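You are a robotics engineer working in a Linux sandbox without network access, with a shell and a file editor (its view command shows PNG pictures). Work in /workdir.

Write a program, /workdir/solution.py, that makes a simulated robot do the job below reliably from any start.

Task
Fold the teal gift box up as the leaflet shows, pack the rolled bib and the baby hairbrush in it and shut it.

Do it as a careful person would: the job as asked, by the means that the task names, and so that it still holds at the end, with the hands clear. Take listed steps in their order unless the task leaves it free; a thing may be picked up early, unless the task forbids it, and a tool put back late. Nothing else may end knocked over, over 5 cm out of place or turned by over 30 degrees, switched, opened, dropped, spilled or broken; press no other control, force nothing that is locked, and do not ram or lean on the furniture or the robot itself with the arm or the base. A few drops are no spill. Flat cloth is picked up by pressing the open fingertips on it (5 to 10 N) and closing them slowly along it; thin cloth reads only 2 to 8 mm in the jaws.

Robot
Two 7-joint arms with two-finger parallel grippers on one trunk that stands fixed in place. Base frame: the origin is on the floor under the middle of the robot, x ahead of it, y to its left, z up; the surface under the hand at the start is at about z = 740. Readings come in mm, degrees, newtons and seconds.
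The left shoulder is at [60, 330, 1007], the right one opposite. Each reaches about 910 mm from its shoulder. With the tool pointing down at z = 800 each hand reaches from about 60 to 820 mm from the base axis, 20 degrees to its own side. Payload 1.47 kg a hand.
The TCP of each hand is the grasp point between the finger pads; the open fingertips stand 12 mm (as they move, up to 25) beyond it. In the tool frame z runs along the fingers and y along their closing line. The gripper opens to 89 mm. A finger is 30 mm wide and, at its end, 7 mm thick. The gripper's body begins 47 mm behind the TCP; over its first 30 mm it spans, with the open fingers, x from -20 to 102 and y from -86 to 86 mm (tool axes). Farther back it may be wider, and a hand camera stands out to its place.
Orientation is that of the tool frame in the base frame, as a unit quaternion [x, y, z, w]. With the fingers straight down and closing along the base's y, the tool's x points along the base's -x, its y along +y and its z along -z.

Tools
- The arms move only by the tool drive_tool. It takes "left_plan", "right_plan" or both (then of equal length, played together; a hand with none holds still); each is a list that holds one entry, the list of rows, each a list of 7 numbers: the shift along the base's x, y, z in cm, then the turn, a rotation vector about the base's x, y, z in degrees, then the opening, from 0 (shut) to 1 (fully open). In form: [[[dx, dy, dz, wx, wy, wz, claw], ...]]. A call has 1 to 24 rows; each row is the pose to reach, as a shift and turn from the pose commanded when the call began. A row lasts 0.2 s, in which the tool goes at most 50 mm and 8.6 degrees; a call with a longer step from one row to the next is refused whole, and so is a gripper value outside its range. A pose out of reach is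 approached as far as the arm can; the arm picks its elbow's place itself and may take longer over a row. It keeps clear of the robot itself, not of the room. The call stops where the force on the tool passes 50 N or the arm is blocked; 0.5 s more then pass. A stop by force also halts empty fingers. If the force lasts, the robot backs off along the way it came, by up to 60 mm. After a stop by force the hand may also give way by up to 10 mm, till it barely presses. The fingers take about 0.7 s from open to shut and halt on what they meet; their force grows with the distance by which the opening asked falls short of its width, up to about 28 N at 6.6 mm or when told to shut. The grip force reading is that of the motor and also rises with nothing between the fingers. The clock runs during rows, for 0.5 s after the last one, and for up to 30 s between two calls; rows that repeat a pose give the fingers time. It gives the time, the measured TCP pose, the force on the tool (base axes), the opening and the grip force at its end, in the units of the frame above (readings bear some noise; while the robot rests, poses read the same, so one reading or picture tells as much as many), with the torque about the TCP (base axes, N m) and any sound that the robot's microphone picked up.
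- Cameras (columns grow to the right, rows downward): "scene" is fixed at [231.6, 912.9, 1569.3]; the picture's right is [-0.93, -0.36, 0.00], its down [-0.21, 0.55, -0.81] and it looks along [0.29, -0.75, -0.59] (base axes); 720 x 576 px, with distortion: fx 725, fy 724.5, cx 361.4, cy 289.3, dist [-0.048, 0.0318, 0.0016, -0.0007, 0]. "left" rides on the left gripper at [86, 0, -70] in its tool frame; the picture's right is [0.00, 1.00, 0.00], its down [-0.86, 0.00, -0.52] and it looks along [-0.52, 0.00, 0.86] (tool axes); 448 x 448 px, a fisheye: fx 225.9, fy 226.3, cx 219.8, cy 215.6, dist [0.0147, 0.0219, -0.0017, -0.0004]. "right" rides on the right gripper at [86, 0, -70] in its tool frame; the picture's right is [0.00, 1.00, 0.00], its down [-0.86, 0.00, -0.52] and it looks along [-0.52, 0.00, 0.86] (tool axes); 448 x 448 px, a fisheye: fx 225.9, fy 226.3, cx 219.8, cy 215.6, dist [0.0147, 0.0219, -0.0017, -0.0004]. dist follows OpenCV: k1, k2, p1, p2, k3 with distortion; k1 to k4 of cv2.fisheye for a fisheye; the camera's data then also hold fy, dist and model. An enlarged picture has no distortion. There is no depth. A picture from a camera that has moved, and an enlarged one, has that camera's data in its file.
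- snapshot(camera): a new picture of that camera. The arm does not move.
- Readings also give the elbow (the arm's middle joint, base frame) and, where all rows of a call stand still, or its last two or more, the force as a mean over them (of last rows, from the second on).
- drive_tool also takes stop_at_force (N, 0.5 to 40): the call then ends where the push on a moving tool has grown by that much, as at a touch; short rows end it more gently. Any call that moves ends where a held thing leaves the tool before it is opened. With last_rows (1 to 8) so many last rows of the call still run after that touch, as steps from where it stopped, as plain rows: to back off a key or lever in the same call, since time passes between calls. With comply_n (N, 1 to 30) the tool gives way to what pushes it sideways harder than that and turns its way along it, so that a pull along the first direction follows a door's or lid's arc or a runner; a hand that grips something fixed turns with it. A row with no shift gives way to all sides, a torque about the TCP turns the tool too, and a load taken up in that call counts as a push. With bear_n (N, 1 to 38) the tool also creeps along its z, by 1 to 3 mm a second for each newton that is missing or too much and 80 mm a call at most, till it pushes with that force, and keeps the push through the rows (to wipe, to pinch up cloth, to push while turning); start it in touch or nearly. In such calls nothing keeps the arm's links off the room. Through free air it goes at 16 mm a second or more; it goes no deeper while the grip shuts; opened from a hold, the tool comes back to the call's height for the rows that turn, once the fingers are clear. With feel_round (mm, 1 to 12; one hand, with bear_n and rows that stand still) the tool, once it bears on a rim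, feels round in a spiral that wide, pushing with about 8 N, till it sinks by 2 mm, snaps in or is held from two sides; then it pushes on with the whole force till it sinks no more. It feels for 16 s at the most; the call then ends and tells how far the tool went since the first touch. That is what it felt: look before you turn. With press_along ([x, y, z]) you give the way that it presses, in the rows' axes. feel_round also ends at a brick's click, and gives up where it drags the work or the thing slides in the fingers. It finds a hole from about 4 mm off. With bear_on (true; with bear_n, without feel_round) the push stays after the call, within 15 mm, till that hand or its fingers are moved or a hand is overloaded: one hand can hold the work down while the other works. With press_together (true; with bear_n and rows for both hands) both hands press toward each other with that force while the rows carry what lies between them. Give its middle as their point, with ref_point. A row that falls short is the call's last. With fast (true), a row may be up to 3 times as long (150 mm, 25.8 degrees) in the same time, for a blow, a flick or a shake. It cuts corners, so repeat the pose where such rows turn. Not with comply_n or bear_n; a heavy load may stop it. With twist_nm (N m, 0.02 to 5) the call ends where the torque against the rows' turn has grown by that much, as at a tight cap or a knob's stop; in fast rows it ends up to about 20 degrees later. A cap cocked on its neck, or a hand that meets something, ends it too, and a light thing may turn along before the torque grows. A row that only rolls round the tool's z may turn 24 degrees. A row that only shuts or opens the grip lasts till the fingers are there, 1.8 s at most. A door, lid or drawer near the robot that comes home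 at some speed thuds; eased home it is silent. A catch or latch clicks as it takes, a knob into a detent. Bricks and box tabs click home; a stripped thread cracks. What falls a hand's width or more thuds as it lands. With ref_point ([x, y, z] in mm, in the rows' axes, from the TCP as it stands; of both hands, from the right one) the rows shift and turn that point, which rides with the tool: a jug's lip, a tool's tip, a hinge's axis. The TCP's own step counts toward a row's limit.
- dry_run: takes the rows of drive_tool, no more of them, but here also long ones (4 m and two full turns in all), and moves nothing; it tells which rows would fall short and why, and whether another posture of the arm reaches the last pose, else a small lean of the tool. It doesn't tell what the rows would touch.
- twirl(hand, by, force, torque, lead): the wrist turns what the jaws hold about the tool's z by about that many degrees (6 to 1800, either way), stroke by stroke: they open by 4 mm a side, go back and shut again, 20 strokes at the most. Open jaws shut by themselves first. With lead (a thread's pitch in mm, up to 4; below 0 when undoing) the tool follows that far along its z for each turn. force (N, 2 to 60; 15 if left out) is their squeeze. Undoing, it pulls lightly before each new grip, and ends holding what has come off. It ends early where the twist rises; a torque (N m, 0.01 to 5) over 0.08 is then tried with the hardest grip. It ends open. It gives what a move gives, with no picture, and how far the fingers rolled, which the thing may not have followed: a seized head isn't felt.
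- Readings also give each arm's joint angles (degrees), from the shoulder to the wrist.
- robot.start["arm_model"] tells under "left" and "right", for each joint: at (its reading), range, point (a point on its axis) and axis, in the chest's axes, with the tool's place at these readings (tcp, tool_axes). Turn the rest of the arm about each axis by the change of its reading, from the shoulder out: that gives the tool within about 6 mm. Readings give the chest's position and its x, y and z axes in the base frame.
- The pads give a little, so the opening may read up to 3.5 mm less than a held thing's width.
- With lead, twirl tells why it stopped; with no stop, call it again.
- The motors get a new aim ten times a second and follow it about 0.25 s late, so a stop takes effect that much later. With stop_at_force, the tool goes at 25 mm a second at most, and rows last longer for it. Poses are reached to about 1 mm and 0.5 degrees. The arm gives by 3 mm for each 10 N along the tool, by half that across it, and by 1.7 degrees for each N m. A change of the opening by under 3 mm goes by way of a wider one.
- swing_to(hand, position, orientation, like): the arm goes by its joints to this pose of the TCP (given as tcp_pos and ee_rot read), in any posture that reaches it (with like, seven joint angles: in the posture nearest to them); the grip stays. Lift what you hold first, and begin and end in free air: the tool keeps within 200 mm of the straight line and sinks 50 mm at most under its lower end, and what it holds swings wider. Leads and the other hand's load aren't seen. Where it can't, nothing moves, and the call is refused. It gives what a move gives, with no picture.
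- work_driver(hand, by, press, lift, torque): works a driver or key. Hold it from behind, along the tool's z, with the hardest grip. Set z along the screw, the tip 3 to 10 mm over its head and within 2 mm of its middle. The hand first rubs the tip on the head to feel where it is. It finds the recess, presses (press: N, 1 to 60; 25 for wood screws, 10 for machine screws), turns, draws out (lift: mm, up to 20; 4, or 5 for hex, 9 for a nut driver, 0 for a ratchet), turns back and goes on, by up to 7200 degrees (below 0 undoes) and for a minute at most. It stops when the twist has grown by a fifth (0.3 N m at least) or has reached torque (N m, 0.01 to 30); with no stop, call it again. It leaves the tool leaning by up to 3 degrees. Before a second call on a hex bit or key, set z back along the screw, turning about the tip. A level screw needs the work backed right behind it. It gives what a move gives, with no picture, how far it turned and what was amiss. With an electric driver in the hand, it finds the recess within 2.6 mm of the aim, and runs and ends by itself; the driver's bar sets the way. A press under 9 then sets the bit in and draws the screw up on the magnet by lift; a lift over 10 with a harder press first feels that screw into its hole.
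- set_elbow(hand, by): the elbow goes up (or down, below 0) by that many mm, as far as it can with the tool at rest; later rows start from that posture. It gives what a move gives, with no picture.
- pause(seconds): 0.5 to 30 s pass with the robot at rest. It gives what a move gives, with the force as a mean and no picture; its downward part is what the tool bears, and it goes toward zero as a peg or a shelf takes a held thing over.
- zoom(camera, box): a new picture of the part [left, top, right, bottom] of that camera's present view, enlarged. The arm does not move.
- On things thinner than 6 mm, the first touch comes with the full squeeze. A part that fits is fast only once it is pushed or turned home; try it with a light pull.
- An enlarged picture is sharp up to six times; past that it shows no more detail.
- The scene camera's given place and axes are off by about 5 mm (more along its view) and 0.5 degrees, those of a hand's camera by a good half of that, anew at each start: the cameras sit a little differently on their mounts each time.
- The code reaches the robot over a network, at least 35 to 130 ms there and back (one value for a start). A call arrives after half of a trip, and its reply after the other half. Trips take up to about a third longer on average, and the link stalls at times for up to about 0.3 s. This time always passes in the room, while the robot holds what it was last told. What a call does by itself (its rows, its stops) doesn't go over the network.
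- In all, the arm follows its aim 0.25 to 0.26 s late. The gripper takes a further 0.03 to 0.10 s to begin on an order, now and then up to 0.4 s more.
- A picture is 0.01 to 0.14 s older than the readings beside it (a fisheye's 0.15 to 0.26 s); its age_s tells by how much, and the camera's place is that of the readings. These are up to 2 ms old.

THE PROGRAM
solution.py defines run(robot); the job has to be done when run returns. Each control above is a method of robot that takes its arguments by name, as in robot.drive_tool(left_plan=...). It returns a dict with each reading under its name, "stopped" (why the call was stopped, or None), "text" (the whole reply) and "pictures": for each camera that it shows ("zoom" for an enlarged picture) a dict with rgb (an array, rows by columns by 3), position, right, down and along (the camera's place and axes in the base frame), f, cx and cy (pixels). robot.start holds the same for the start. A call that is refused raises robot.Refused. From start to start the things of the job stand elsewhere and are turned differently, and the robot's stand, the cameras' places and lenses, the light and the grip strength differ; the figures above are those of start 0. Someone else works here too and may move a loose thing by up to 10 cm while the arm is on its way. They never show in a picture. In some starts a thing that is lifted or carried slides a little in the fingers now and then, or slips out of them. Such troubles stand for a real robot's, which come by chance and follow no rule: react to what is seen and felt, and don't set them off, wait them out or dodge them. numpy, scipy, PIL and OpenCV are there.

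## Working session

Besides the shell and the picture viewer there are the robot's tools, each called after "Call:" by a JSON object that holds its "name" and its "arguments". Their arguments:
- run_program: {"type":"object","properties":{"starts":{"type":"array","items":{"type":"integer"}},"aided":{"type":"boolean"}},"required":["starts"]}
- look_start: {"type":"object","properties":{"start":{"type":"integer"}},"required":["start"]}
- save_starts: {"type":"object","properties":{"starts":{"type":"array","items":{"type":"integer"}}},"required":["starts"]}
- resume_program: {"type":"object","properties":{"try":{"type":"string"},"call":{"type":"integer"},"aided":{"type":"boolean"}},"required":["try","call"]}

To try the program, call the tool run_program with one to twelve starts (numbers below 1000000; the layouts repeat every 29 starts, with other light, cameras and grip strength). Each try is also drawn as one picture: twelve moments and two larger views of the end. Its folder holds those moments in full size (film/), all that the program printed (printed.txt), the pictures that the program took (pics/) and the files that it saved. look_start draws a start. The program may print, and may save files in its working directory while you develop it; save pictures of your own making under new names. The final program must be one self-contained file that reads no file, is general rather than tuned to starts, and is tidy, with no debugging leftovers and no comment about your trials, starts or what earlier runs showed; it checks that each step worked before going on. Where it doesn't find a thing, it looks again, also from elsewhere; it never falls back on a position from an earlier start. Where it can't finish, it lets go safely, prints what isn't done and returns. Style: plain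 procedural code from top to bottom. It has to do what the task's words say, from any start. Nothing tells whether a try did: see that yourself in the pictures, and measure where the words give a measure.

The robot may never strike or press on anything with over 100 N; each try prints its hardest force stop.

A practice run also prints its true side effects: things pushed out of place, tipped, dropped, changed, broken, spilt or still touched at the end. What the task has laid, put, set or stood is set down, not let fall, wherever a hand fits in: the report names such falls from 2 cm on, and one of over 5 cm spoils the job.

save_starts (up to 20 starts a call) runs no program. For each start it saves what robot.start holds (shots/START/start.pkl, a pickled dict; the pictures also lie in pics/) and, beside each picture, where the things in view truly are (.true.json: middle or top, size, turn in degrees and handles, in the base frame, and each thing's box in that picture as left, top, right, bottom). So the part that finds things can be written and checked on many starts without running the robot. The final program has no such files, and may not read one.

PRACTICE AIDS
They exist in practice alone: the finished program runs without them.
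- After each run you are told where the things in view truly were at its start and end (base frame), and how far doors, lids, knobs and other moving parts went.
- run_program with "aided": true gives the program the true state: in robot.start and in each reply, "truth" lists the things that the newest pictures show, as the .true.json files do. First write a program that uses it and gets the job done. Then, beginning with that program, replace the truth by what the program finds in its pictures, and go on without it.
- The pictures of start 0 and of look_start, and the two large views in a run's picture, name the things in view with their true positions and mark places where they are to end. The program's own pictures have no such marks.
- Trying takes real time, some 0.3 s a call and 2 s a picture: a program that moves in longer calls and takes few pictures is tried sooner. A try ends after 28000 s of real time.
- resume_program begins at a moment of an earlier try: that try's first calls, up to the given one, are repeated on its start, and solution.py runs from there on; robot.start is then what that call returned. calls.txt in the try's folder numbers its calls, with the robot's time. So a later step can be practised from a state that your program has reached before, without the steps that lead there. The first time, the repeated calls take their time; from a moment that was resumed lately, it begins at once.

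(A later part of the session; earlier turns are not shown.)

View /workdir/tmp/a.png

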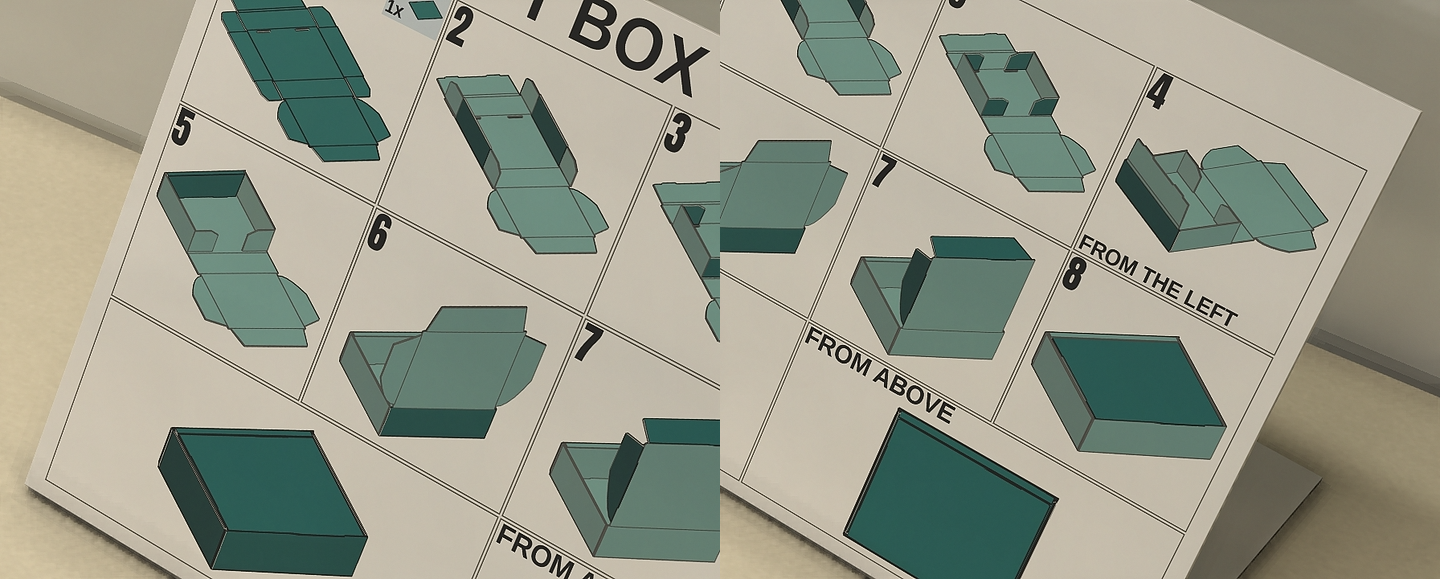

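```bash
cd /workdir; cp -r src /tmp/src_091; cp solution.py tmp/solution_oldorder.py
for f in b.sh rs.py lg.sh vb.sh tk.sh pv.sh fp.sh cu.sh /tmp/sub.py; do echo "== $f"; cat $f; done; echo == hook; cat src/hook.py; ls runs | tail -8; ls runs/070_start27; cat runs/070_start27/log.txt | head -80
```

```text
== b.sh
#!/bin/bash
cd /workdir; cat src/p[0-9].py src/hook.py src/e.py > solution.py; python3 -m py_compile solution.py; date +%T
== rs.py
# usage: rs.py run_prefix step [last]  -> writes src/e.py for a resume, prints try & call
import sys,glob,base64,re,pickle,os
d=glob.glob('/workdir/runs/%s*'%sys.argv[1])[0];n=int(sys.argv[2]);last=int(sys.argv[3]) if len(sys.argv)>3 else 99
b=open(f'{d}/state{n}.pkl','rb').read()
open('/workdir/src/e.py','w').write('def run(robot): resume(robot,%r,%d,%d)\n'%(base64.b64encode(b).decode(),n,last))
t=float(re.search(r'== %d .*? t([\d.]+)'%n,open(d+'/log.txt').read()).group(1))
L=open(d+'/calls.txt').read().split('\n')
print(os.path.basename(d),t,*[l[:70] for l in L if any(abs(float(x)-t)<.45 for x in re.findall(r'\d+\.\d+',l)[:1])],sep='\n')
os.system('/workdir/b.sh')
== lg.sh
#!/bin/bash
# lg.sh RUNGLOB : problems only
for d in /workdir/runs/$1*; do echo "### $(basename $d)"; awk '/^==/{h=$0; if($2=="end")print; next} /^#|!|choose|Traceback|Error|lid gap/{ if($0~/heard: click, click/)next; if(h!=""){print substr(h,1,50); h=""} print }' $d/log.txt | sed -E 's/; the commanded pose is now the measured one//; s/the commanded pose is now the me.*//' | cut -c1-170; done
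== vb.sh
#!/bin/bash
# vb.sh RUN FROM TO : verbose lines between two times
awk -v a=$2 -v b=$3 '{if(match($0,/ t[0-9]+/)){t=substr($0,RSTART+2,RLENGTH-2)+0} if(t>=a&&t<=b&&$0!~/^(left|right|chest|time)/)print}' $(ls -d /workdir/runs/$1* | head -1)/verbose.txt | sed -E 's/; the commanded pose.*//; s/[nf][fb]e=(7[89]|8[0-2]|89|90) ?//g' | cut -c1-${4:-170}
== tk.sh
#!/bin/bash
# tk.sh RUNPREFIX : the tuck, last lines
for d in /workdir/runs/$1*; do echo "## $(basename $d)"; grep -E '^(tuck_lid|shut_lid)' $d/verbose.txt | sed -n "${2:-3,12}p" | sed -E 's/^[a-z_]+:[0-9]+ t[0-9]+\|//; s/ t0 fw=90 wt=[0-9]+ iw=[0-9]+//; s/ ns=.*//' ; done
== pv.sh
#!/bin/bash
# pv.sh RUN n1 n2 ... -> tmp/a.png
cd /workdir; r=$1; shift; python3 - "$r" "$@" <<'PY'
import sys,glob
from PIL import Image
d=glob.glob('runs/%s*'%sys.argv[1])[0]
f=[glob.glob(f'{d}/pics/{n}_*.png')[0] for n in sys.argv[2:]]
im=Image.new('RGB',(448*len(f),360))
for i,p in enumerate(f): im.paste(Image.open(p),(i*448,0))
im.save('tmp/a.png')
PY
== fp.sh
#!/bin/bash
# fp.sh RUNGLOB : rest angle after lift -> angle after the first pushing stroke, per panel
for d in /workdir/runs/$1*; do python3 - $d <<'P'
import re,sys
key={2:'fs',3:'ns',10:'f',11:'fw',12:'nw'};out=[];step=None;prev=None
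for l in open(sys.argv[1]+'/verbose.txt'):
    m=re.match(r'== (\d+)',l)
    if m: step=int(m[1])
    if step in key and re.match('lift_edge|fold_panel',l):
        v=re.findall(r' %s=(-?\d+)'%key[step],l); v=v[-1] if v else '0'
        if l.startswith('fold_panel') and prev and prev[0].startswith('lift_edge'): out.append('%s %s>%s'%(key[step],prev[1],v))
        prev=(l,v)
print(sys.argv[1].split('/')[-1],*out,sep=' | ')
P
done
== cu.sh
#!/bin/bash
# cu.sh RUNGLOB : how the curl went
for d in /workdir/runs/$1*; do T=$(grep "== 8" $d/log.txt | sed -E 's/.* t([0-9]+)\..*/\1/'); [ -z "$T" ] && continue; echo -n "$(basename $d): "; /workdir/vb.sh $(basename $d) $T $((T+60)) 200 2>/dev/null | grep -E "^(lift_edge|curl_inner)" | grep " wt=" | head -5 | sed -E 's/.*t0 //; s/ ?[nf][sfb]e?=[0-9]+//g' | tr '\n' '|'; echo; done
== /tmp/sub.py
def sub(f,a,b):
    f='/workdir/src/'+f
    s=open(f).read(); assert s.count(a)==1,(f,a,s.count(a)); open(f,'w').write(s.replace(a,b))
== hook

import builtins, pickle, sys, traceback, base64
np.set_printoptions(precision=1, suppress=True, linewidth=200)
def vlog(*a):
    with open('verbose.txt','a') as f: builtins.print(*a,file=f)
def log(*a):
    vlog(*a)
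    with open('log.txt','a') as f: builtins.print(*a,file=f)
def print(*a): log('#',*a)
TR={}
def truth():
    for t in S.last.get('truth',[]) or []: TR[t['name'].replace('teal gift box ','')]=t
    return TR
def short(k): return k if k=='lid' else ''.join(w[0] for w in k.split())
def tname(k):
    n,f=('left','right') if S.side>0 else ('right','left')
    return k.replace('near',n).replace('far',f).replace('wing','lid wing').replace('flap','lid flap')
def tstate():
    T=truth();b=T.get('teal gift box')
    if not b: return ''
    return '|box %.0f %.0f %.0f y%.1f t%.0f '%(*to_box(b['centre']),(b['yaw']-S.place[2]+90)%180-90,b['tilt'])+' '.join('%s=%.0f'%(short(k),T[tname(k)]['now']) for k in PANELS if tname(k) in T and abs(T[tname(k)].get('now',0))>1.5)
_drive=drive
def drive(rows,options):
    try: return _drive(rows,options)
    finally:
        for l in S.last['text'].split('\n'):
            if 'reach' in l: log('   !',l[:5],l[-110:])
            elif 'hear' in l: log('   !',l[:130])
            elif ('stopped' in l and 'as was asked' not in l): (vlog if 'left the tool' in l else log)('   !',l[:130])
        if 'blocked' in S.last['text']: vlog(S.last['text'])
        f=sys._getframe(2)
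        if f.f_code.co_name in('travel','push_lid'): f=f.f_back
        s='%s:%d t%.0f'%(f.f_code.co_name,f.f_lineno,S.last['time_s'])
        for h in (S.F,S.L):
            s+='|%s %.1f %.1f %.1f F %.0f %.0f %.0f'%('F' if h==S.F else 'L',*fingertip(h),*force(h))+(' w%.1f'%width(h) if width(h)>1 else '')
        if S.held:
            t=truth().get({'bib':'rolled bib','brush':'baby hairbrush'}[S.held.name])
            if t: s+='|held %.0f %.0f %.0f t%.0f g%.0f'%(*to_box(t['centre']),t['tilt'],S.last[S.held.hand+'_grip_force'])
        vlog(s,tstate())
        with open('joints.txt','a') as jf: builtins.print(s.split('|')[0],'n',max(map(len,rows.values())),*['%s %s el %s aim-meas %s'%(h[0],np.round(S.last[h+'_joint angles']).astype(int),np.round(S.last[h+'_elbow']).astype(int),S.aim[h].at-measured(h).at) for h in rows],file=jf)
def look(hand):
    r=S.robot.snapshot(camera=hand);S.last['truth']=r.get('truth',[]);truth()
    S.npic=getattr(S,'npic',0)+1
    return make_view(hand,r['pictures'][hand],S.last)
_fit=fit_box
def fit_box(views,loose=(),calibrate=False):
    n=_fit(views,loose,calibrate);T=truth();b=T.get('teal gift box')
    f=sys._getframe(1)
    while f.f_code.co_name in('see_box','inspect','overview'): f=f.f_back
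    s='  see(%s) t%.0f %s n%d mis %s'%(f.f_code.co_name,S.last['time_s'],S.place,n,' '.join('%.0f/%.0f'%tuple(mismatch(v,S.folds)[::2]) for v in views))
    if b: s+=' err %.1f %.1f y%.1f'%(*-to_box(b['centre'])[:2],-((b['yaw']-S.place[2]+90)%180-90))
    log(s,' '.join('%s=%.0f'%(short(k),S.folds[k])+('/%.0f'%T[tname(k)]['now'] if tname(k) in T else '') for k in loose))
    return n
_ft=find_thing;SC=[]
def find_thing(name,views,near,rest):
    r=_ft(name,views,near,rest);SC.append('%.2f'%r[1]);return r
_ss=see_fallen
def see_fallen(name,views):
    SC.clear();_ss(name,views);log('  slope',name,S.fallen[name],S.things[name],*SC)
_st=see_thing
def see_thing(name,views,near=None):
    SC.clear();ok=_st(name,views,near);t=truth().get({'bib':'rolled bib','brush':'baby hairbrush'}[name]);p=S.things.get(name)
    log('  find',name,ok,p,S.fallen.get(name,''),*SC[:7],*([] if t is None or p is None else ['err',p[:2]-t['centre'][:2],'%.0f'%((p[2]-t['yaw']+90)%180-90),'tilt %.0f'%t['tilt']]))
    return ok
_lg=lid_gap
def lid_gap():
    g=_lg();log('  lid gap',g,S.folds['back wall'],S.folds['lid'],tstate());return g
_cp=choose_place
def choose_place():
    r=_cp();log('  choose',*r,'edge',S.edge[0],S.edge[1].round(3),len(S.clutter));return r
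_att=attempt
def attempt(what,step,arguments):
    n=[e[0] for e in STEPS].index(what)
    st={k:v for k,v in vars(S).items() if k not in('robot','last')};st['start']={k:S.robot.start[k] for k in('arm_model','chest axes','chest position')}
    st['aim']={h:tuple(p) for h,p in S.aim.items()}
    if S.pin: st['pin']=SimpleNamespace(**{**vars(S.pin),'pose':tuple(S.pin.pose)})
    pickle.dump((S.last['time_s'],st,TR),open('state%d.pkl'%n,'wb'))
    log('==',n,what,'t%.1f'%S.last['time_s'],tstate())
    try: return _att(what,step,arguments)
    except Exception: log(traceback.format_exc());return False
def resume(robot,blob,first,last=99):
    t,st,tr=pickle.loads(base64.b64decode(blob));TR.update(tr)
    S.locked=False;S.robot,S.last=robot,robot.start;robot.start.update(st.pop('start'));vars(S).update(st)
    S.aim={h:Pose(*p) for h,p in S.aim.items()}
    if not hasattr(S,'fallen'): S.fallen={}
    if not hasattr(S,'bench'): S.bench=S.place.copy()
    if S.pin: S.pin.pose=Pose(*S.pin.pose)
    for what,step,*a in STEPS[first:last]:
        if not attempt(what,step,a): break
    log('== end',tstate())
_run=run
def run(robot):
    _run(robot);log('== end t%.0f'%S.last['time_s'],tstate())
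088_start435026
088_start58047
088_start644466
088_start870035
088_start87107
089_start87107
090_start130522
090_start87107
calls.txt
film
film.png
joints.txt
log.txt
pics
printed.txt
solution.py
state0.pkl
state1.pkl
state10.pkl
state11.pkl
state12.pkl
state13.pkl
state14.pkl
state15.pkl
state16.pkl
state17.pkl
state18.pkl
state2.pkl
state3.pkl
state4.pkl
state5.pkl
state6.pkl
state7.pkl
state8.pkl
state9.pkl
verbose.txt
== 0 find the blank, the bib and the hairbrush t0.0 |box 597 54 1 y-27.0 t0 
  see(survey) t16 [596.1  54.  -27.2] n2748 mis 0/3833 0/2682 0/4699 0/2560 err -0.8 -0.5 y-0.2 
  see(survey) t16 [596.1  54.  -27.2] n2748 mis 0/3833 0/2682 0/4699 0/2560 err -0.8 -0.5 y-0.2 
  find bib [494.  384.9 167.9] 0.98 err [ 2.  -0.1] -0
  find brush [ 697.7 -208.4  309.2] 0.96 err [ 1.7 -2.4] -1
== 1 bring the blank and the things within reach t15.7 |box 1 0 1 y0.2 t0 
  see(arrange) t27 [596.1  53.5 -27.2] n1380 mis 0/3451 0/3750 err -0.6 -0.8 y-0.2 
  find bib [490.6 379.6 168.8] 0.90 err [-1.4 -5.4] 1
  find brush [ 691.8 -194.8  309.4] 0.62 err [-4.2 11.2] -1
  choose [556.  50.  -8.] ['bib'] edge 379.0 0.0 700
  find bib [486.1 383.7 346.5] 1.00 err [-5.9 -1.3] -2
  find bib [485.  384.2 346.7] 1.00 err [-7.  -0.8] -1
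  find bib [498.8 436.7 179.4] 1.00 err [-5.2 -3.3] -2
  see(arrange) t52 [596.4  53.8 -27.2] n1306 mis 0/3449 0/3699 err -0.4 -0.4 y-0.2 
  find bib [481.9 421.8 310.7] 0.39 err [-22.1 -18.2] -50
  find brush [ 694.2 -205.9  308.5] 0.56 err [-1.8  0.1] -2
  choose [556.  50.  -8.] [] edge 379.0 0.0 700
  see(slide_blank) t54 [597.5  53.7 -27.1] n804 mis 0/3266 0/3512 err 0.6 -0.1 y-0.1 
  see(arrange) t66 [566.6  51.5 -12.5] n1352 mis 0/3607 0/3799 err -0.5 0.4 y-0.5 
  find bib [493.8 450.4 209.6] 0.38 err [-10.2  10.4] 29
  find brush [ 695.6 -203.4  313.6] 0.51 err [-0.4  2.6] 4
  choose [556.  50.  -8.] [] edge 379.0 0.0 700
  see(slide_blank) t69 [565.9  51.3 -12.6] n782 mis 0/3457 0/3701 err -1.2 0.1 y-0.6 
  see(arrange) t78 [559.3  49.9  -9. ] n1402 mis 0/3652 0/3817 err -0.9 0.8 y-0.0 
  find bib [493.9 444.1 345.8] 0.40 err [-10.1   4.1] -15
  find brush [ 695.3 -204.   312. ] 0.50 err [-0.7  2. ] 2
  choose [559.3  49.9  -9. ] [] edge 379.0 0.0 700
== 2 fold the far side up t77.5 |box 1 -1 2 y0.0 t0 
  see(pin) t84 [559.6  48.1  -9.2] n716 mis 0/4176 err -0.2 -0.9 y-0.2 
  see(pin) t88 [559.4  48.5  -9. ] n682 mis 5/3617 err -0.5 -0.6 y0.0 
  see(fold_panel) t121 [558.3  48.8  -9.5] n566 mis 4/3530 err -0.5 -1.3 y-0.5 fs=82/82
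== 3 fold the near side up t120.6 |box 0 1 1 y0.5 t0 fs=82
  see(fold_panel) t153 [559.6  48.9  -9. ] n552 mis 3/3518 err -1.2 -1.3 y-0.0 fs=81/82 ns=20/19
# Could not fold the near side up: the near side stays at only 20 degrees
  see(pin) t162 [559.5  47.9  -9.3] n566 mis 0/3974 err -1.1 -2.3 y-0.3 fs=79/82 ns=23/19
  see(pin) t168 [559.6  48.1  -9.1] n576 mis 4/3466 err -1.1 -2.1 y-0.1 fs=81/82 ns=22/19
  see(fold_panel) t187 [561.5  48.2  -8.9] n442 mis 7/3194 err -0.2 -1.9 y0.1 fs=81/82 ns=82/82
== 4 turn the far front ear in t187.4 |box 0 2 1 y-0.1 t0 ns=82 fs=82
  see(fold_ear) t201 [561.9  47.9  -9. ] n466 mis 4/3130 err 0.2 -2.0 y-0.0 ffe=76/79 fs=79/79 ns=82/82
== 5 turn the near front ear in t201.4 |box -0 2 1 y0.0 t0 ns=82 fs=79 ffe=79
  see(fold_ear) t215 [561.5  48.3  -9. ] n476 mis 4/3062 err -0.3 -1.8 y-0.0 fs=78/79 nfe=80/80 ns=78/79
== 6 turn the far back ear in t214.8 |box 0 2 1 y0.0 t0 ns=79 nfe=80 fs=79 ffe=79
  see(pin) t222 [561.   51.5  -8.9] n518 mis 0/4689 err -0.1 0.5 y0.1 fs=78/79 ns=79/79
  see(pin) t228 [561.   51.5  -8.9] n492 mis 1/4317 err -0.1 0.5 y0.1 fs=78/79 ns=79/79
  see(fold_ear) t241 [561.2  51.4  -8.9] n450 mis 2/4223 err 0.1 0.4 y0.1 fbe=80/80 fs=77/78 ns=79/79
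== 7 turn the near back ear in t241.1 |box -0 -0 1 y-0.1 t0 ns=79 nfe=80 fs=78 ffe=79 fbe=80
  see(fold_ear) t255 [560.8  50.9  -8.9] n472 mis 2/4034 err -0.2 -0.1 y0.1 fs=78/78 nbe=80/80 ns=78/78
== 8 crease the top of the front wall t255.1 |box 0 0 1 y-0.1 t0 ns=78 nfe=80 nbe=80 fs=78 ffe=79 fbe=80
  see(pin) t263 [560.8  49.   -9.1] n554 mis 0/4028 err 0.1 -2.0 y-0.1 fs=79/78 ns=78/78
  see(pin) t268 [559.5  48.9  -8.8] n530 mis 2/3497 err -1.1 -2.3 y0.2 fs=78/78 ns=79/78
  see(curl_inner_wall) t304 [559.3  51.1  -9. ] n354 mis 4/2610 err -0.7 0.0 y-0.0 fs=77/78 ns=78/78 wt=88/89
== 9 fold the front wall up and lock it t304.0 |box 1 -0 1 y0.0 t0 wt=89 iw=7 ns=78 nfe=80 nbe=80 fs=78 ffe=79 fbe=80
   ! heard: click, click
  see(lock_front) t359 [558.8  52.1  -8.9] n212 mis 4/1959 err -0.4 1.1 y0.1 fs=88/89 fw=90/90 ns=88/89
== 10 fold the lid's flap t358.7 |box 0 -1 1 y-0.1 t0 fw=90 wt=84 iw=96 ns=89 nfe=90 nbe=80 fs=89 ffe=90 fbe=80
  see(pin) t367 [557.   52.4  -9. ] n496 mis 0/2394 err -1.2 1.2 y-0.0 
  see(pin) t372 [558.1  52.6  -8.9] n486 mis 2/1886 err 0.0 0.6 y0.1 
  see(fold_panel) t398 [557.4  53.1  -8.9] n328 mis 2/1555 err -0.9 2.0 y0.1 f=50/59
== 11 fold the lid's far wing t397.9 |box 1 -2 2 y-0.1 t0 fw=90 wt=84 iw=96 f=59 ns=89 nfe=90 nbe=80 fs=89 ffe=90 fbe=80
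  see(fold_panel) t426 [557.   53.   -8.9] n256 mis 4/1378 err -1.3 1.8 y0.1 fw=91/96 f=49/59
== 12 fold the lid's near wing t426.0 |box 1 -2 2 y-0.1 t0 fw=90 wt=84 iw=96 f=59 ns=89 nfe=90 nbe=80 fs=89 ffe=90 fbe=80 fw=96
  see(fold_panel) t454 [560.3  52.7  -9.8] n182 mis 5/1258 err -0.2 2.8 y0.2 fw=95/96 f=49/59 nw=91/90
== 13 fold the back wall up t453.9 |box 0 -3 2 y-0.2 t0 fw=90 wt=84 iw=95 f=59 ns=89 nfe=90 nbe=80 nw=90 fs=89 ffe=90 fbe=80 fw=96
  see(pin) t463 [559.7  50.5  -9.8] n256 mis 0/3408 err 0.6 0.6 y0.2 fw=95/96 f=49/59 nw=91/90
  see(pin) t468 [559.   50.5  -9.6] n238 mis 0/3373 err -0.0 0.5 y0.4 fw=95/96 f=49/59 nw=91/90
  see(haul_lid) t505 [560.4  54.2  -9.1] n442 mis 0/2000 err -0.3 4.2 y-0.1 bw=17/18 fw=95/96 f=49/58 nw=90/90
  see(raise_back) t524 [560.3  50.2  -9.3] n230 mis 0/3676 err 0.3 0.2 y-0.3 bw=36/37 fw=96/95 f=49/58 lid=0/0 nw=89/90
== 14 turn the lid out of the way t523.5 |box -0 -0 1 y0.3 t0 fw=90 wt=85 iw=94 bw=37 f=58 ns=89 nfe=90 nbe=95 nw=90 fs=89 ffe=90 fbe=94 fw=95
  see(turn_box) t530 [558.9  51.2  -9.5] n626 mis 0/2055 0/2154 err -0.3 1.2 y-0.5 bw=35/36 fw=96/95 f=58/58 lid=3/0 nw=89/90
  see(turn_box) t557 [559.2  51.6  80.9] n672 mis 0/2417 0/2394 err 0.7 -0.1 y-0.1 bw=34/35 fw=97/95 f=54/58 lid=1/-0 nw=91/90
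== 15 pack the bib t557.1 |box -1 0 1 y0.1 t0 fw=90 wt=86 iw=93 bw=35 f=58 ns=89 nfe=90 nbe=95 nw=90 fs=89 ffe=90 fbe=94 fw=95
  see(pack) t560 [559.4  51.3  80.9] n666 mis 0/2394 0/2399 err 0.4 -0.3 y-0.1 bw=34/35 fw=98/95 f=54/58 lid=2/-0 nw=92/90
  find bib [499.8 437.8  -0.8] 1.00 err [-4.2 -2.2] -2
  find bib [498.3 437.7 179.1] 1.00 err [-5.7 -2.3] -2
  find bib [498.2 437.5 179.3] 1.00 err [-5.8 -2.5] -2
  find bib [526.1  55.6 259.1] 0.99 err [-1.9  6.6] -1
  see(pack) t597 [559.7  51.2  80.9] n660 mis 0/2134 0/2146 err 0.3 -0.7 y-0.1 bw=34/35 fw=97/95 f=52/58 lid=2/-0 nw=91/90
== 16 pack the hairbrush t596.8 |box -0 1 1 y0.1 t0 fw=90 wt=86 iw=93 bw=35 f=58 ns=89 nfe=90 nbe=95 nw=90 fs=89 ffe=90 fbe=94 fw=95
  see(pack) t599 [559.6  51.4  80.9] n656 mis 0/2165 0/2162 err 0.5 -0.5 y-0.1 bw=34/35 fw=97/95 f=52/58 lid=2/-0 nw=91/90
  find brush [ 694.3 -205.1  309. ] 0.95 err [-1.7  0.9] -1
```

```bash
cd /workdir; ./vb.sh 070_start27 453 530 200; grep -E "== 1[3-8]|== end" runs/070_start*/log.txt | grep -E "== 14|== 18" | sed -E 's/ (turn the lid out of the way|shut the lid)//' | cut -c1-170
```

```text
inspect:978 t454|F 6.1 198.7 9.2 F 4 1 20|L -1.2 275.8 218.3 F -1 1 -1 |box 3 -3 2 y-1.1 t0 fw=90 wt=84 iw=95 f=59 ns=89 nw=90 fs=89 fw=96
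  see(fold_panel) t454 [560.3  52.7  -9.8] n182 mis 5/1258 err -0.2 2.8 y0.2 fw=95/96 f=49/59 nw=91/90
== 13 fold the back wall up t453.9 |box 0 -3 2 y-0.2 t0 fw=90 wt=84 iw=95 f=59 ns=89 nw=90 fs=89 fw=96
unpin:989 t456|F -3.8 198.8 89.9 F 1 0 -0|L -9.1 275.3 217.7 F 0 -0 -0 |box -1 -3 2 y-0.2 t0 fw=90 wt=84 iw=95 f=59 ns=89 nw=90 fs=89 fw=96
pin:998 t459|F -1.1 -77.2 113.4 F 0 0 1|L -9.0 275.3 217.7 F -0 0 -0 |box -1 -3 2 y-0.2 t0 fw=90 wt=84 iw=95 f=59 ns=89 nw=90 fs=89 fw=96
pin:998 t462|F -0.8 -77.2 113.4 F -1 0 -1|L 3.1 -2.5 222.2 F 1 1 0 |box -1 -3 2 y-0.2 t0 fw=90 wt=84 iw=95 f=59 ns=89 nw=90 fs=89 fw=96
inspect:978 t463|F -0.8 -76.9 113.4 F 0 -0 0|L -0.5 -1.6 218.9 F -0 1 0 |box -1 -3 2 y-0.2 t0 fw=90 wt=84 iw=95 f=59 ns=89 nw=90 fs=89 fw=96
  see(pin) t463 [559.7  50.5  -9.8] n256 mis 0/3408 err 0.6 0.6 y0.2 fw=95/96 f=49/59 nw=91/90
pin:1002 t465|F 1.3 -75.2 63.6 F 0 -0 0|L -0.1 0.7 219.0 F 0 0 -1 |box -1 -1 2 y-0.2 t0 fw=90 wt=84 iw=95 f=59 ns=89 nw=90 fs=89 fw=96
pin:1004 t467|F -1.6 -80.7 53.5 F -0 0 15|L -0.4 0.7 219.1 F 0 -0 0 |box -1 -1 2 y-0.2 t0 fw=90 wt=84 iw=95 f=59 ns=89 nw=90 fs=89 fw=96
inspect:978 t468|F -1.6 -80.7 53.5 F -1 -1 16|L -0.4 -3.1 219.2 F 1 -0 -0 |box -1 -1 2 y-0.2 t0 fw=90 wt=84 iw=95 f=59 ns=89 nw=90 fs=89 fw=96
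  see(pin) t468 [559.   50.5  -9.6] n238 mis 0/3373 err -0.0 0.5 y0.4 fw=95/96 f=49/59 nw=91/90
sweep_ear:1112 t471|F -1.2 -80.9 53.3 F 0 -1 16|L -75.1 121.7 15.5 F 0 -1 -0 |box 0 -0 2 y-0.4 t0 fw=90 wt=84 iw=95 f=59 ns=89 nw=90 fs=89 fw=96
sweep_ear:1114 t473|F -1.1 -81.1 53.2 F -1 -0 16|L -73.4 42.5 16.3 F 1 -0 -0 |box 0 -0 2 y-0.4 t0 fw=90 wt=84 iw=95 f=59 ns=89 nbe=165 nw=90 fs=89 fw=96
sweep_ear:1116 t479|F -1.1 -81.1 53.2 F -1 0 15|L -69.9 106.4 85.3 F 0 -1 1 |box 0 -0 2 y-0.4 t0 fw=90 wt=84 iw=95 f=59 ns=89 nbe=95 nw=90 fs=89 fw=96
sweep_ear:1112 t481|F -1.0 -81.2 53.2 F -1 -1 15|L 78.3 123.3 15.5 F -1 1 -0 |box 0 -0 2 y-0.4 t0 fw=90 wt=84 iw=95 f=59 ns=89 nbe=95 nw=90 fs=89 fw=96
sweep_ear:1114 t484|F -1.0 -81.3 53.2 F -1 -1 14|L 72.5 43.7 16.7 F -1 0 0 |box 0 -0 2 y-0.4 t0 fw=90 wt=84 iw=95 f=59 ns=89 nbe=95 nw=90 fs=89 fbe=162 fw=96
sweep_ear:1116 t489|F -1.0 -81.3 53.1 F -2 -1 15|L 65.6 106.6 86.7 F 0 -0 0 |box 0 -0 2 y-0.4 t0 fw=90 wt=84 iw=95 f=59 ns=89 nbe=95 nw=90 fs=89 fbe=94 fw=96
haul_lid:1341 t492|F -1.0 -81.5 53.0 F 0 -1 15|L -91.8 215.6 20.1 F 0 0 -0 w44.8 |box 0 -0 1 y-0.4 t0 fw=90 wt=84 iw=95 f=59 ns=89 nbe=95 nw=90 fs=89 fbe=94 fw=96
haul_lid:1342 t493|F -1.0 -81.5 53.0 F -1 -1 15|L -91.6 215.5 20.2 F -1 -1 1 w3.1 |box 0 -0 2 y-0.4 t0 fw=90 wt=84 iw=95 f=59 ns=89 nbe=95 nw=90 fs=89 fbe=94 fw=96
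haul_lid:1345 t497|F 0.2 -82.6 52.8 F 1 -1 15|L -92.2 127.9 132.4 F -3 4 -0 w3.1 |box 1 -0 3 y0.6 t1 fw=90 wt=85 iw=94 bw=60 lid=-2 f=59 ns=89 nbe=95 nw=90 fs=89 fbe=94 fw=96
haul_lid:1347 t502|F 0.2 -82.2 52.8 F 0 -2 14|L -91.3 124.3 133.4 F 0 -1 -1 w44.7 |box 1 -0 1 y0.6 t0 fw=90 wt=85 iw=94 bw=18 lid=-2 f=59 ns=89 nbe=95 nw=90 fs=89 fbe=94 fw=96
haul_lid:1348 t505|F 0.1 -82.3 52.7 F 1 -1 14|L 1.7 250.5 236.5 F -1 0 0 |box 1 -0 1 y0.6 t0 fw=90 wt=85 iw=94 bw=18 lid=-2 f=58 ns=89 nbe=95 nw=90 fs=89 fbe=94 fw=96
  see(haul_lid) t505 [560.4  54.2  -9.1] n442 mis 0/2000 err -0.3 4.2 y-0.1 bw=17/18 fw=95/96 f=49/58 nw=90/90
stand_lid_up:1330 t508|F -1.4 -86.2 52.7 F 0 -1 14|L -1.8 309.2 6.4 F 1 1 -0 |box 0 -4 1 y0.1 t0 fw=90 wt=85 iw=94 bw=18 lid=-2 f=58 ns=89 nbe=95 nw=90 fs=89 fbe=94 fw=96
stand_lid_up:1331 t512|F -1.4 -86.4 52.6 F 1 -1 14|L 2.0 90.2 143.5 F 1 1 -0 |box 0 -4 2 y0.1 t0 fw=90 wt=85 iw=94 bw=83 lid=8 f=58 ns=89 nbe=95 nw=90 fs=89 fbe=94 fw=95
raise_back:1365 t521|F -1.5 -86.4 52.5 F 1 -1 13|L 0.1 299.7 235.3 F -0 -0 -2 |box 0 -4 1 y0.1 t0 fw=90 wt=85 iw=94 bw=37 f=58 ns=89 nbe=95 nw=90 fs=89 fbe=94 fw=95
inspect:978 t524|F -1.4 -86.4 52.5 F 1 -1 14|L -0.7 1.4 221.4 F -0 -0 1 |box 0 -4 1 y0.1 t0 fw=90 wt=85 iw=94 bw=37 f=58 ns=89 nbe=95 nw=90 fs=89 fbe=94 fw=95
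  see(raise_back) t524 [560.3  50.2  -9.3] n230 mis 0/3676 err 0.3 0.2 y-0.3 bw=36/37 fw=96/95 f=49/58 lid=0/0 nw=89/90
== 14 turn the lid out of the way t523.5 |box -0 -0 1 y0.3 t0 fw=90 wt=85 iw=94 bw=37 f=58 ns=89 nbe=95 nw=90 fs=89 fbe=94 fw=95
unpin:989 t526|F -1.9 -79.3 134.5 F 0 -0 -0|L -1.2 5.7 221.3 F -0 -0 -0 |box -1 -0 1 y0.3 t0 fw=90 wt=85 iw=94 bw=36 f=58 ns=89 nbe=95 nw=90 fs=89 fbe=94 fw=95
overview:745 t528|F -1.9 -79.3 134.6 F 0 0 0|L -29.7 188.8 250.3 F 0 0 -1 |box -1 -0 1 y0.3 t0 fw=90 wt=85 iw=94 bw=36 f=58 ns=89 nbe=95 nw=90 fs=89 fbe=94 fw=95
overview:745 t530|F 10.3 -65.7 249.8 F -0 -0 0|L -29.6 188.5 250.3 F -1 -0 0 |box -1 -0 1 y0.3 t0 fw=90 wt=85 iw=94 bw=36 f=58 ns=89 nbe=95 nw=90 fs=89 fbe=94 fw=95
  see(turn_box) t530 [558.9  51.2  -9.5] n626 mis 0/2055 0/2154 err -0.3 1.2 y-0.5 bw=35/36 fw=96/95 f=58/58 lid=3/0 nw=89/90
runs/070_start11/log.txt:== 14 t520.1 |box -1 1 1 y-0.2 t0 fw=90 wt=84 iw=95 bw=38 f=58 ns=89 nfe=90 nbe=95 nw=90 fs=89 ffe=90 fbe=96 fw=94
runs/070_start11/log.txt:== 18 t659.6 |box -2 1 1 y-0.6 t0 fw=90 wt=87 iw=92 bw=35 f=58 ns=89 nfe=90 nbe=95 nw=90 fs=89 ffe=90 fbe=95 fw=94
runs/070_start12/log.txt:== 14 t454.3 |box -1 -1 1 y0.2 t0 fw=90 wt=84 iw=95 bw=37 f=58 ns=89 nfe=91 nbe=95 nw=90 fs=89 ffe=91 fbe=95 fw=93
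runs/070_start12/log.txt:== 18 t593.6 |box -0 -2 1 y-0.2 t0 fw=90 wt=86 iw=93 bw=35 f=58 ns=89 nfe=90 nbe=94 nw=90 fs=89 ffe=90 fbe=95 fw=93
runs/070_start15/log.txt:== 14 t462.6 |box -0 -1 1 y0.7 t0 fw=90 wt=85 iw=94 bw=37 f=58 ns=89 nfe=90 nbe=96 nw=90 fs=89 ffe=90 fbe=93 fw=95
runs/070_start15/log.txt:== 18 t596.3 |box -0 -0 1 y0.6 t0 fw=90 wt=88 iw=91 bw=35 f=58 ns=89 nfe=90 nbe=96 nw=89 fs=89 ffe=90 fbe=92 fw=95
runs/070_start20/log.txt:== 14 t443.9 |box -1 1 1 y0.1 t0 fw=90 wt=84 iw=96 bw=37 f=58 ns=89 nfe=90 nbe=95 nw=90 fs=89 ffe=90 fbe=95 fw=94
runs/070_start20/log.txt:== 18 t581.8 |box -1 -0 1 y0.0 t0 fw=90 wt=86 iw=93 bw=36 f=58 ns=89 nfe=90 nbe=95 nw=90 fs=89 ffe=90 fbe=95 fw=93
runs/070_start27/log.txt:== 14 t523.5 |box -0 -0 1 y0.3 t0 fw=90 wt=85 iw=94 bw=37 f=58 ns=89 nfe=90 nbe=95 nw=90 fs=89 ffe=90 fbe=94 fw=95
runs/070_start27/log.txt:== 18 t660.3 |box 0 -1 1 y0.1 t0 fw=90 wt=87 iw=92 bw=35 f=58 ns=89 nfe=90 nbe=95 nw=90 fs=89 ffe=90 fbe=94 fw=95
runs/070_start6/log.txt:== 14 t479.3 |box -0 -1 1 y0.3 t0 fw=90 wt=85 iw=94 bw=37 f=58 ns=89 nfe=90 nbe=95 nw=90 fs=89 ffe=90 fbe=94 fw=93
runs/070_start6/log.txt:== 18 t674.0 |box -1 -0 1 y0.1 t0 fw=90 wt=88 iw=92 bw=35 f=58 ns=89 nfe=90 nbe=94 nw=90 fs=89 ffe=90 fbe=94 fw=93
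runs/070_start7/log.txt:== 14 t447.3 |box -2 0 1 y-0.1 t0 fw=90 wt=86 iw=93 bw=37 f=59 ns=89 nfe=90 nbe=94 nw=91 fs=89 ffe=90 fbe=96 fw=93
runs/070_start7/log.txt:== 18 t584.0 |box -0 -1 1 y0.6 t0 fw=90 wt=89 iw=90 bw=35 f=59 ns=89 nfe=90 nbe=94 nw=91 fs=89 ffe=90 fbe=95 fw=93
runs/070_start8/log.txt:== 14 t476.2 |box -0 -0 1 y0.7 t0 fw=90 wt=86 iw=93 bw=37 f=58 ns=89 nfe=90 nbe=94 nw=90 fs=89 ffe=90 fbe=94 fw=93
runs/070_start8/log.txt:== 18 t618.9 |box 0 -1 1 y0.4 t0 fw=90 wt=88 iw=91 bw=35 f=58 ns=89 nfe=90 nbe=94 nw=90 fs=89 ffe=90 fbe=94 fw=93
```

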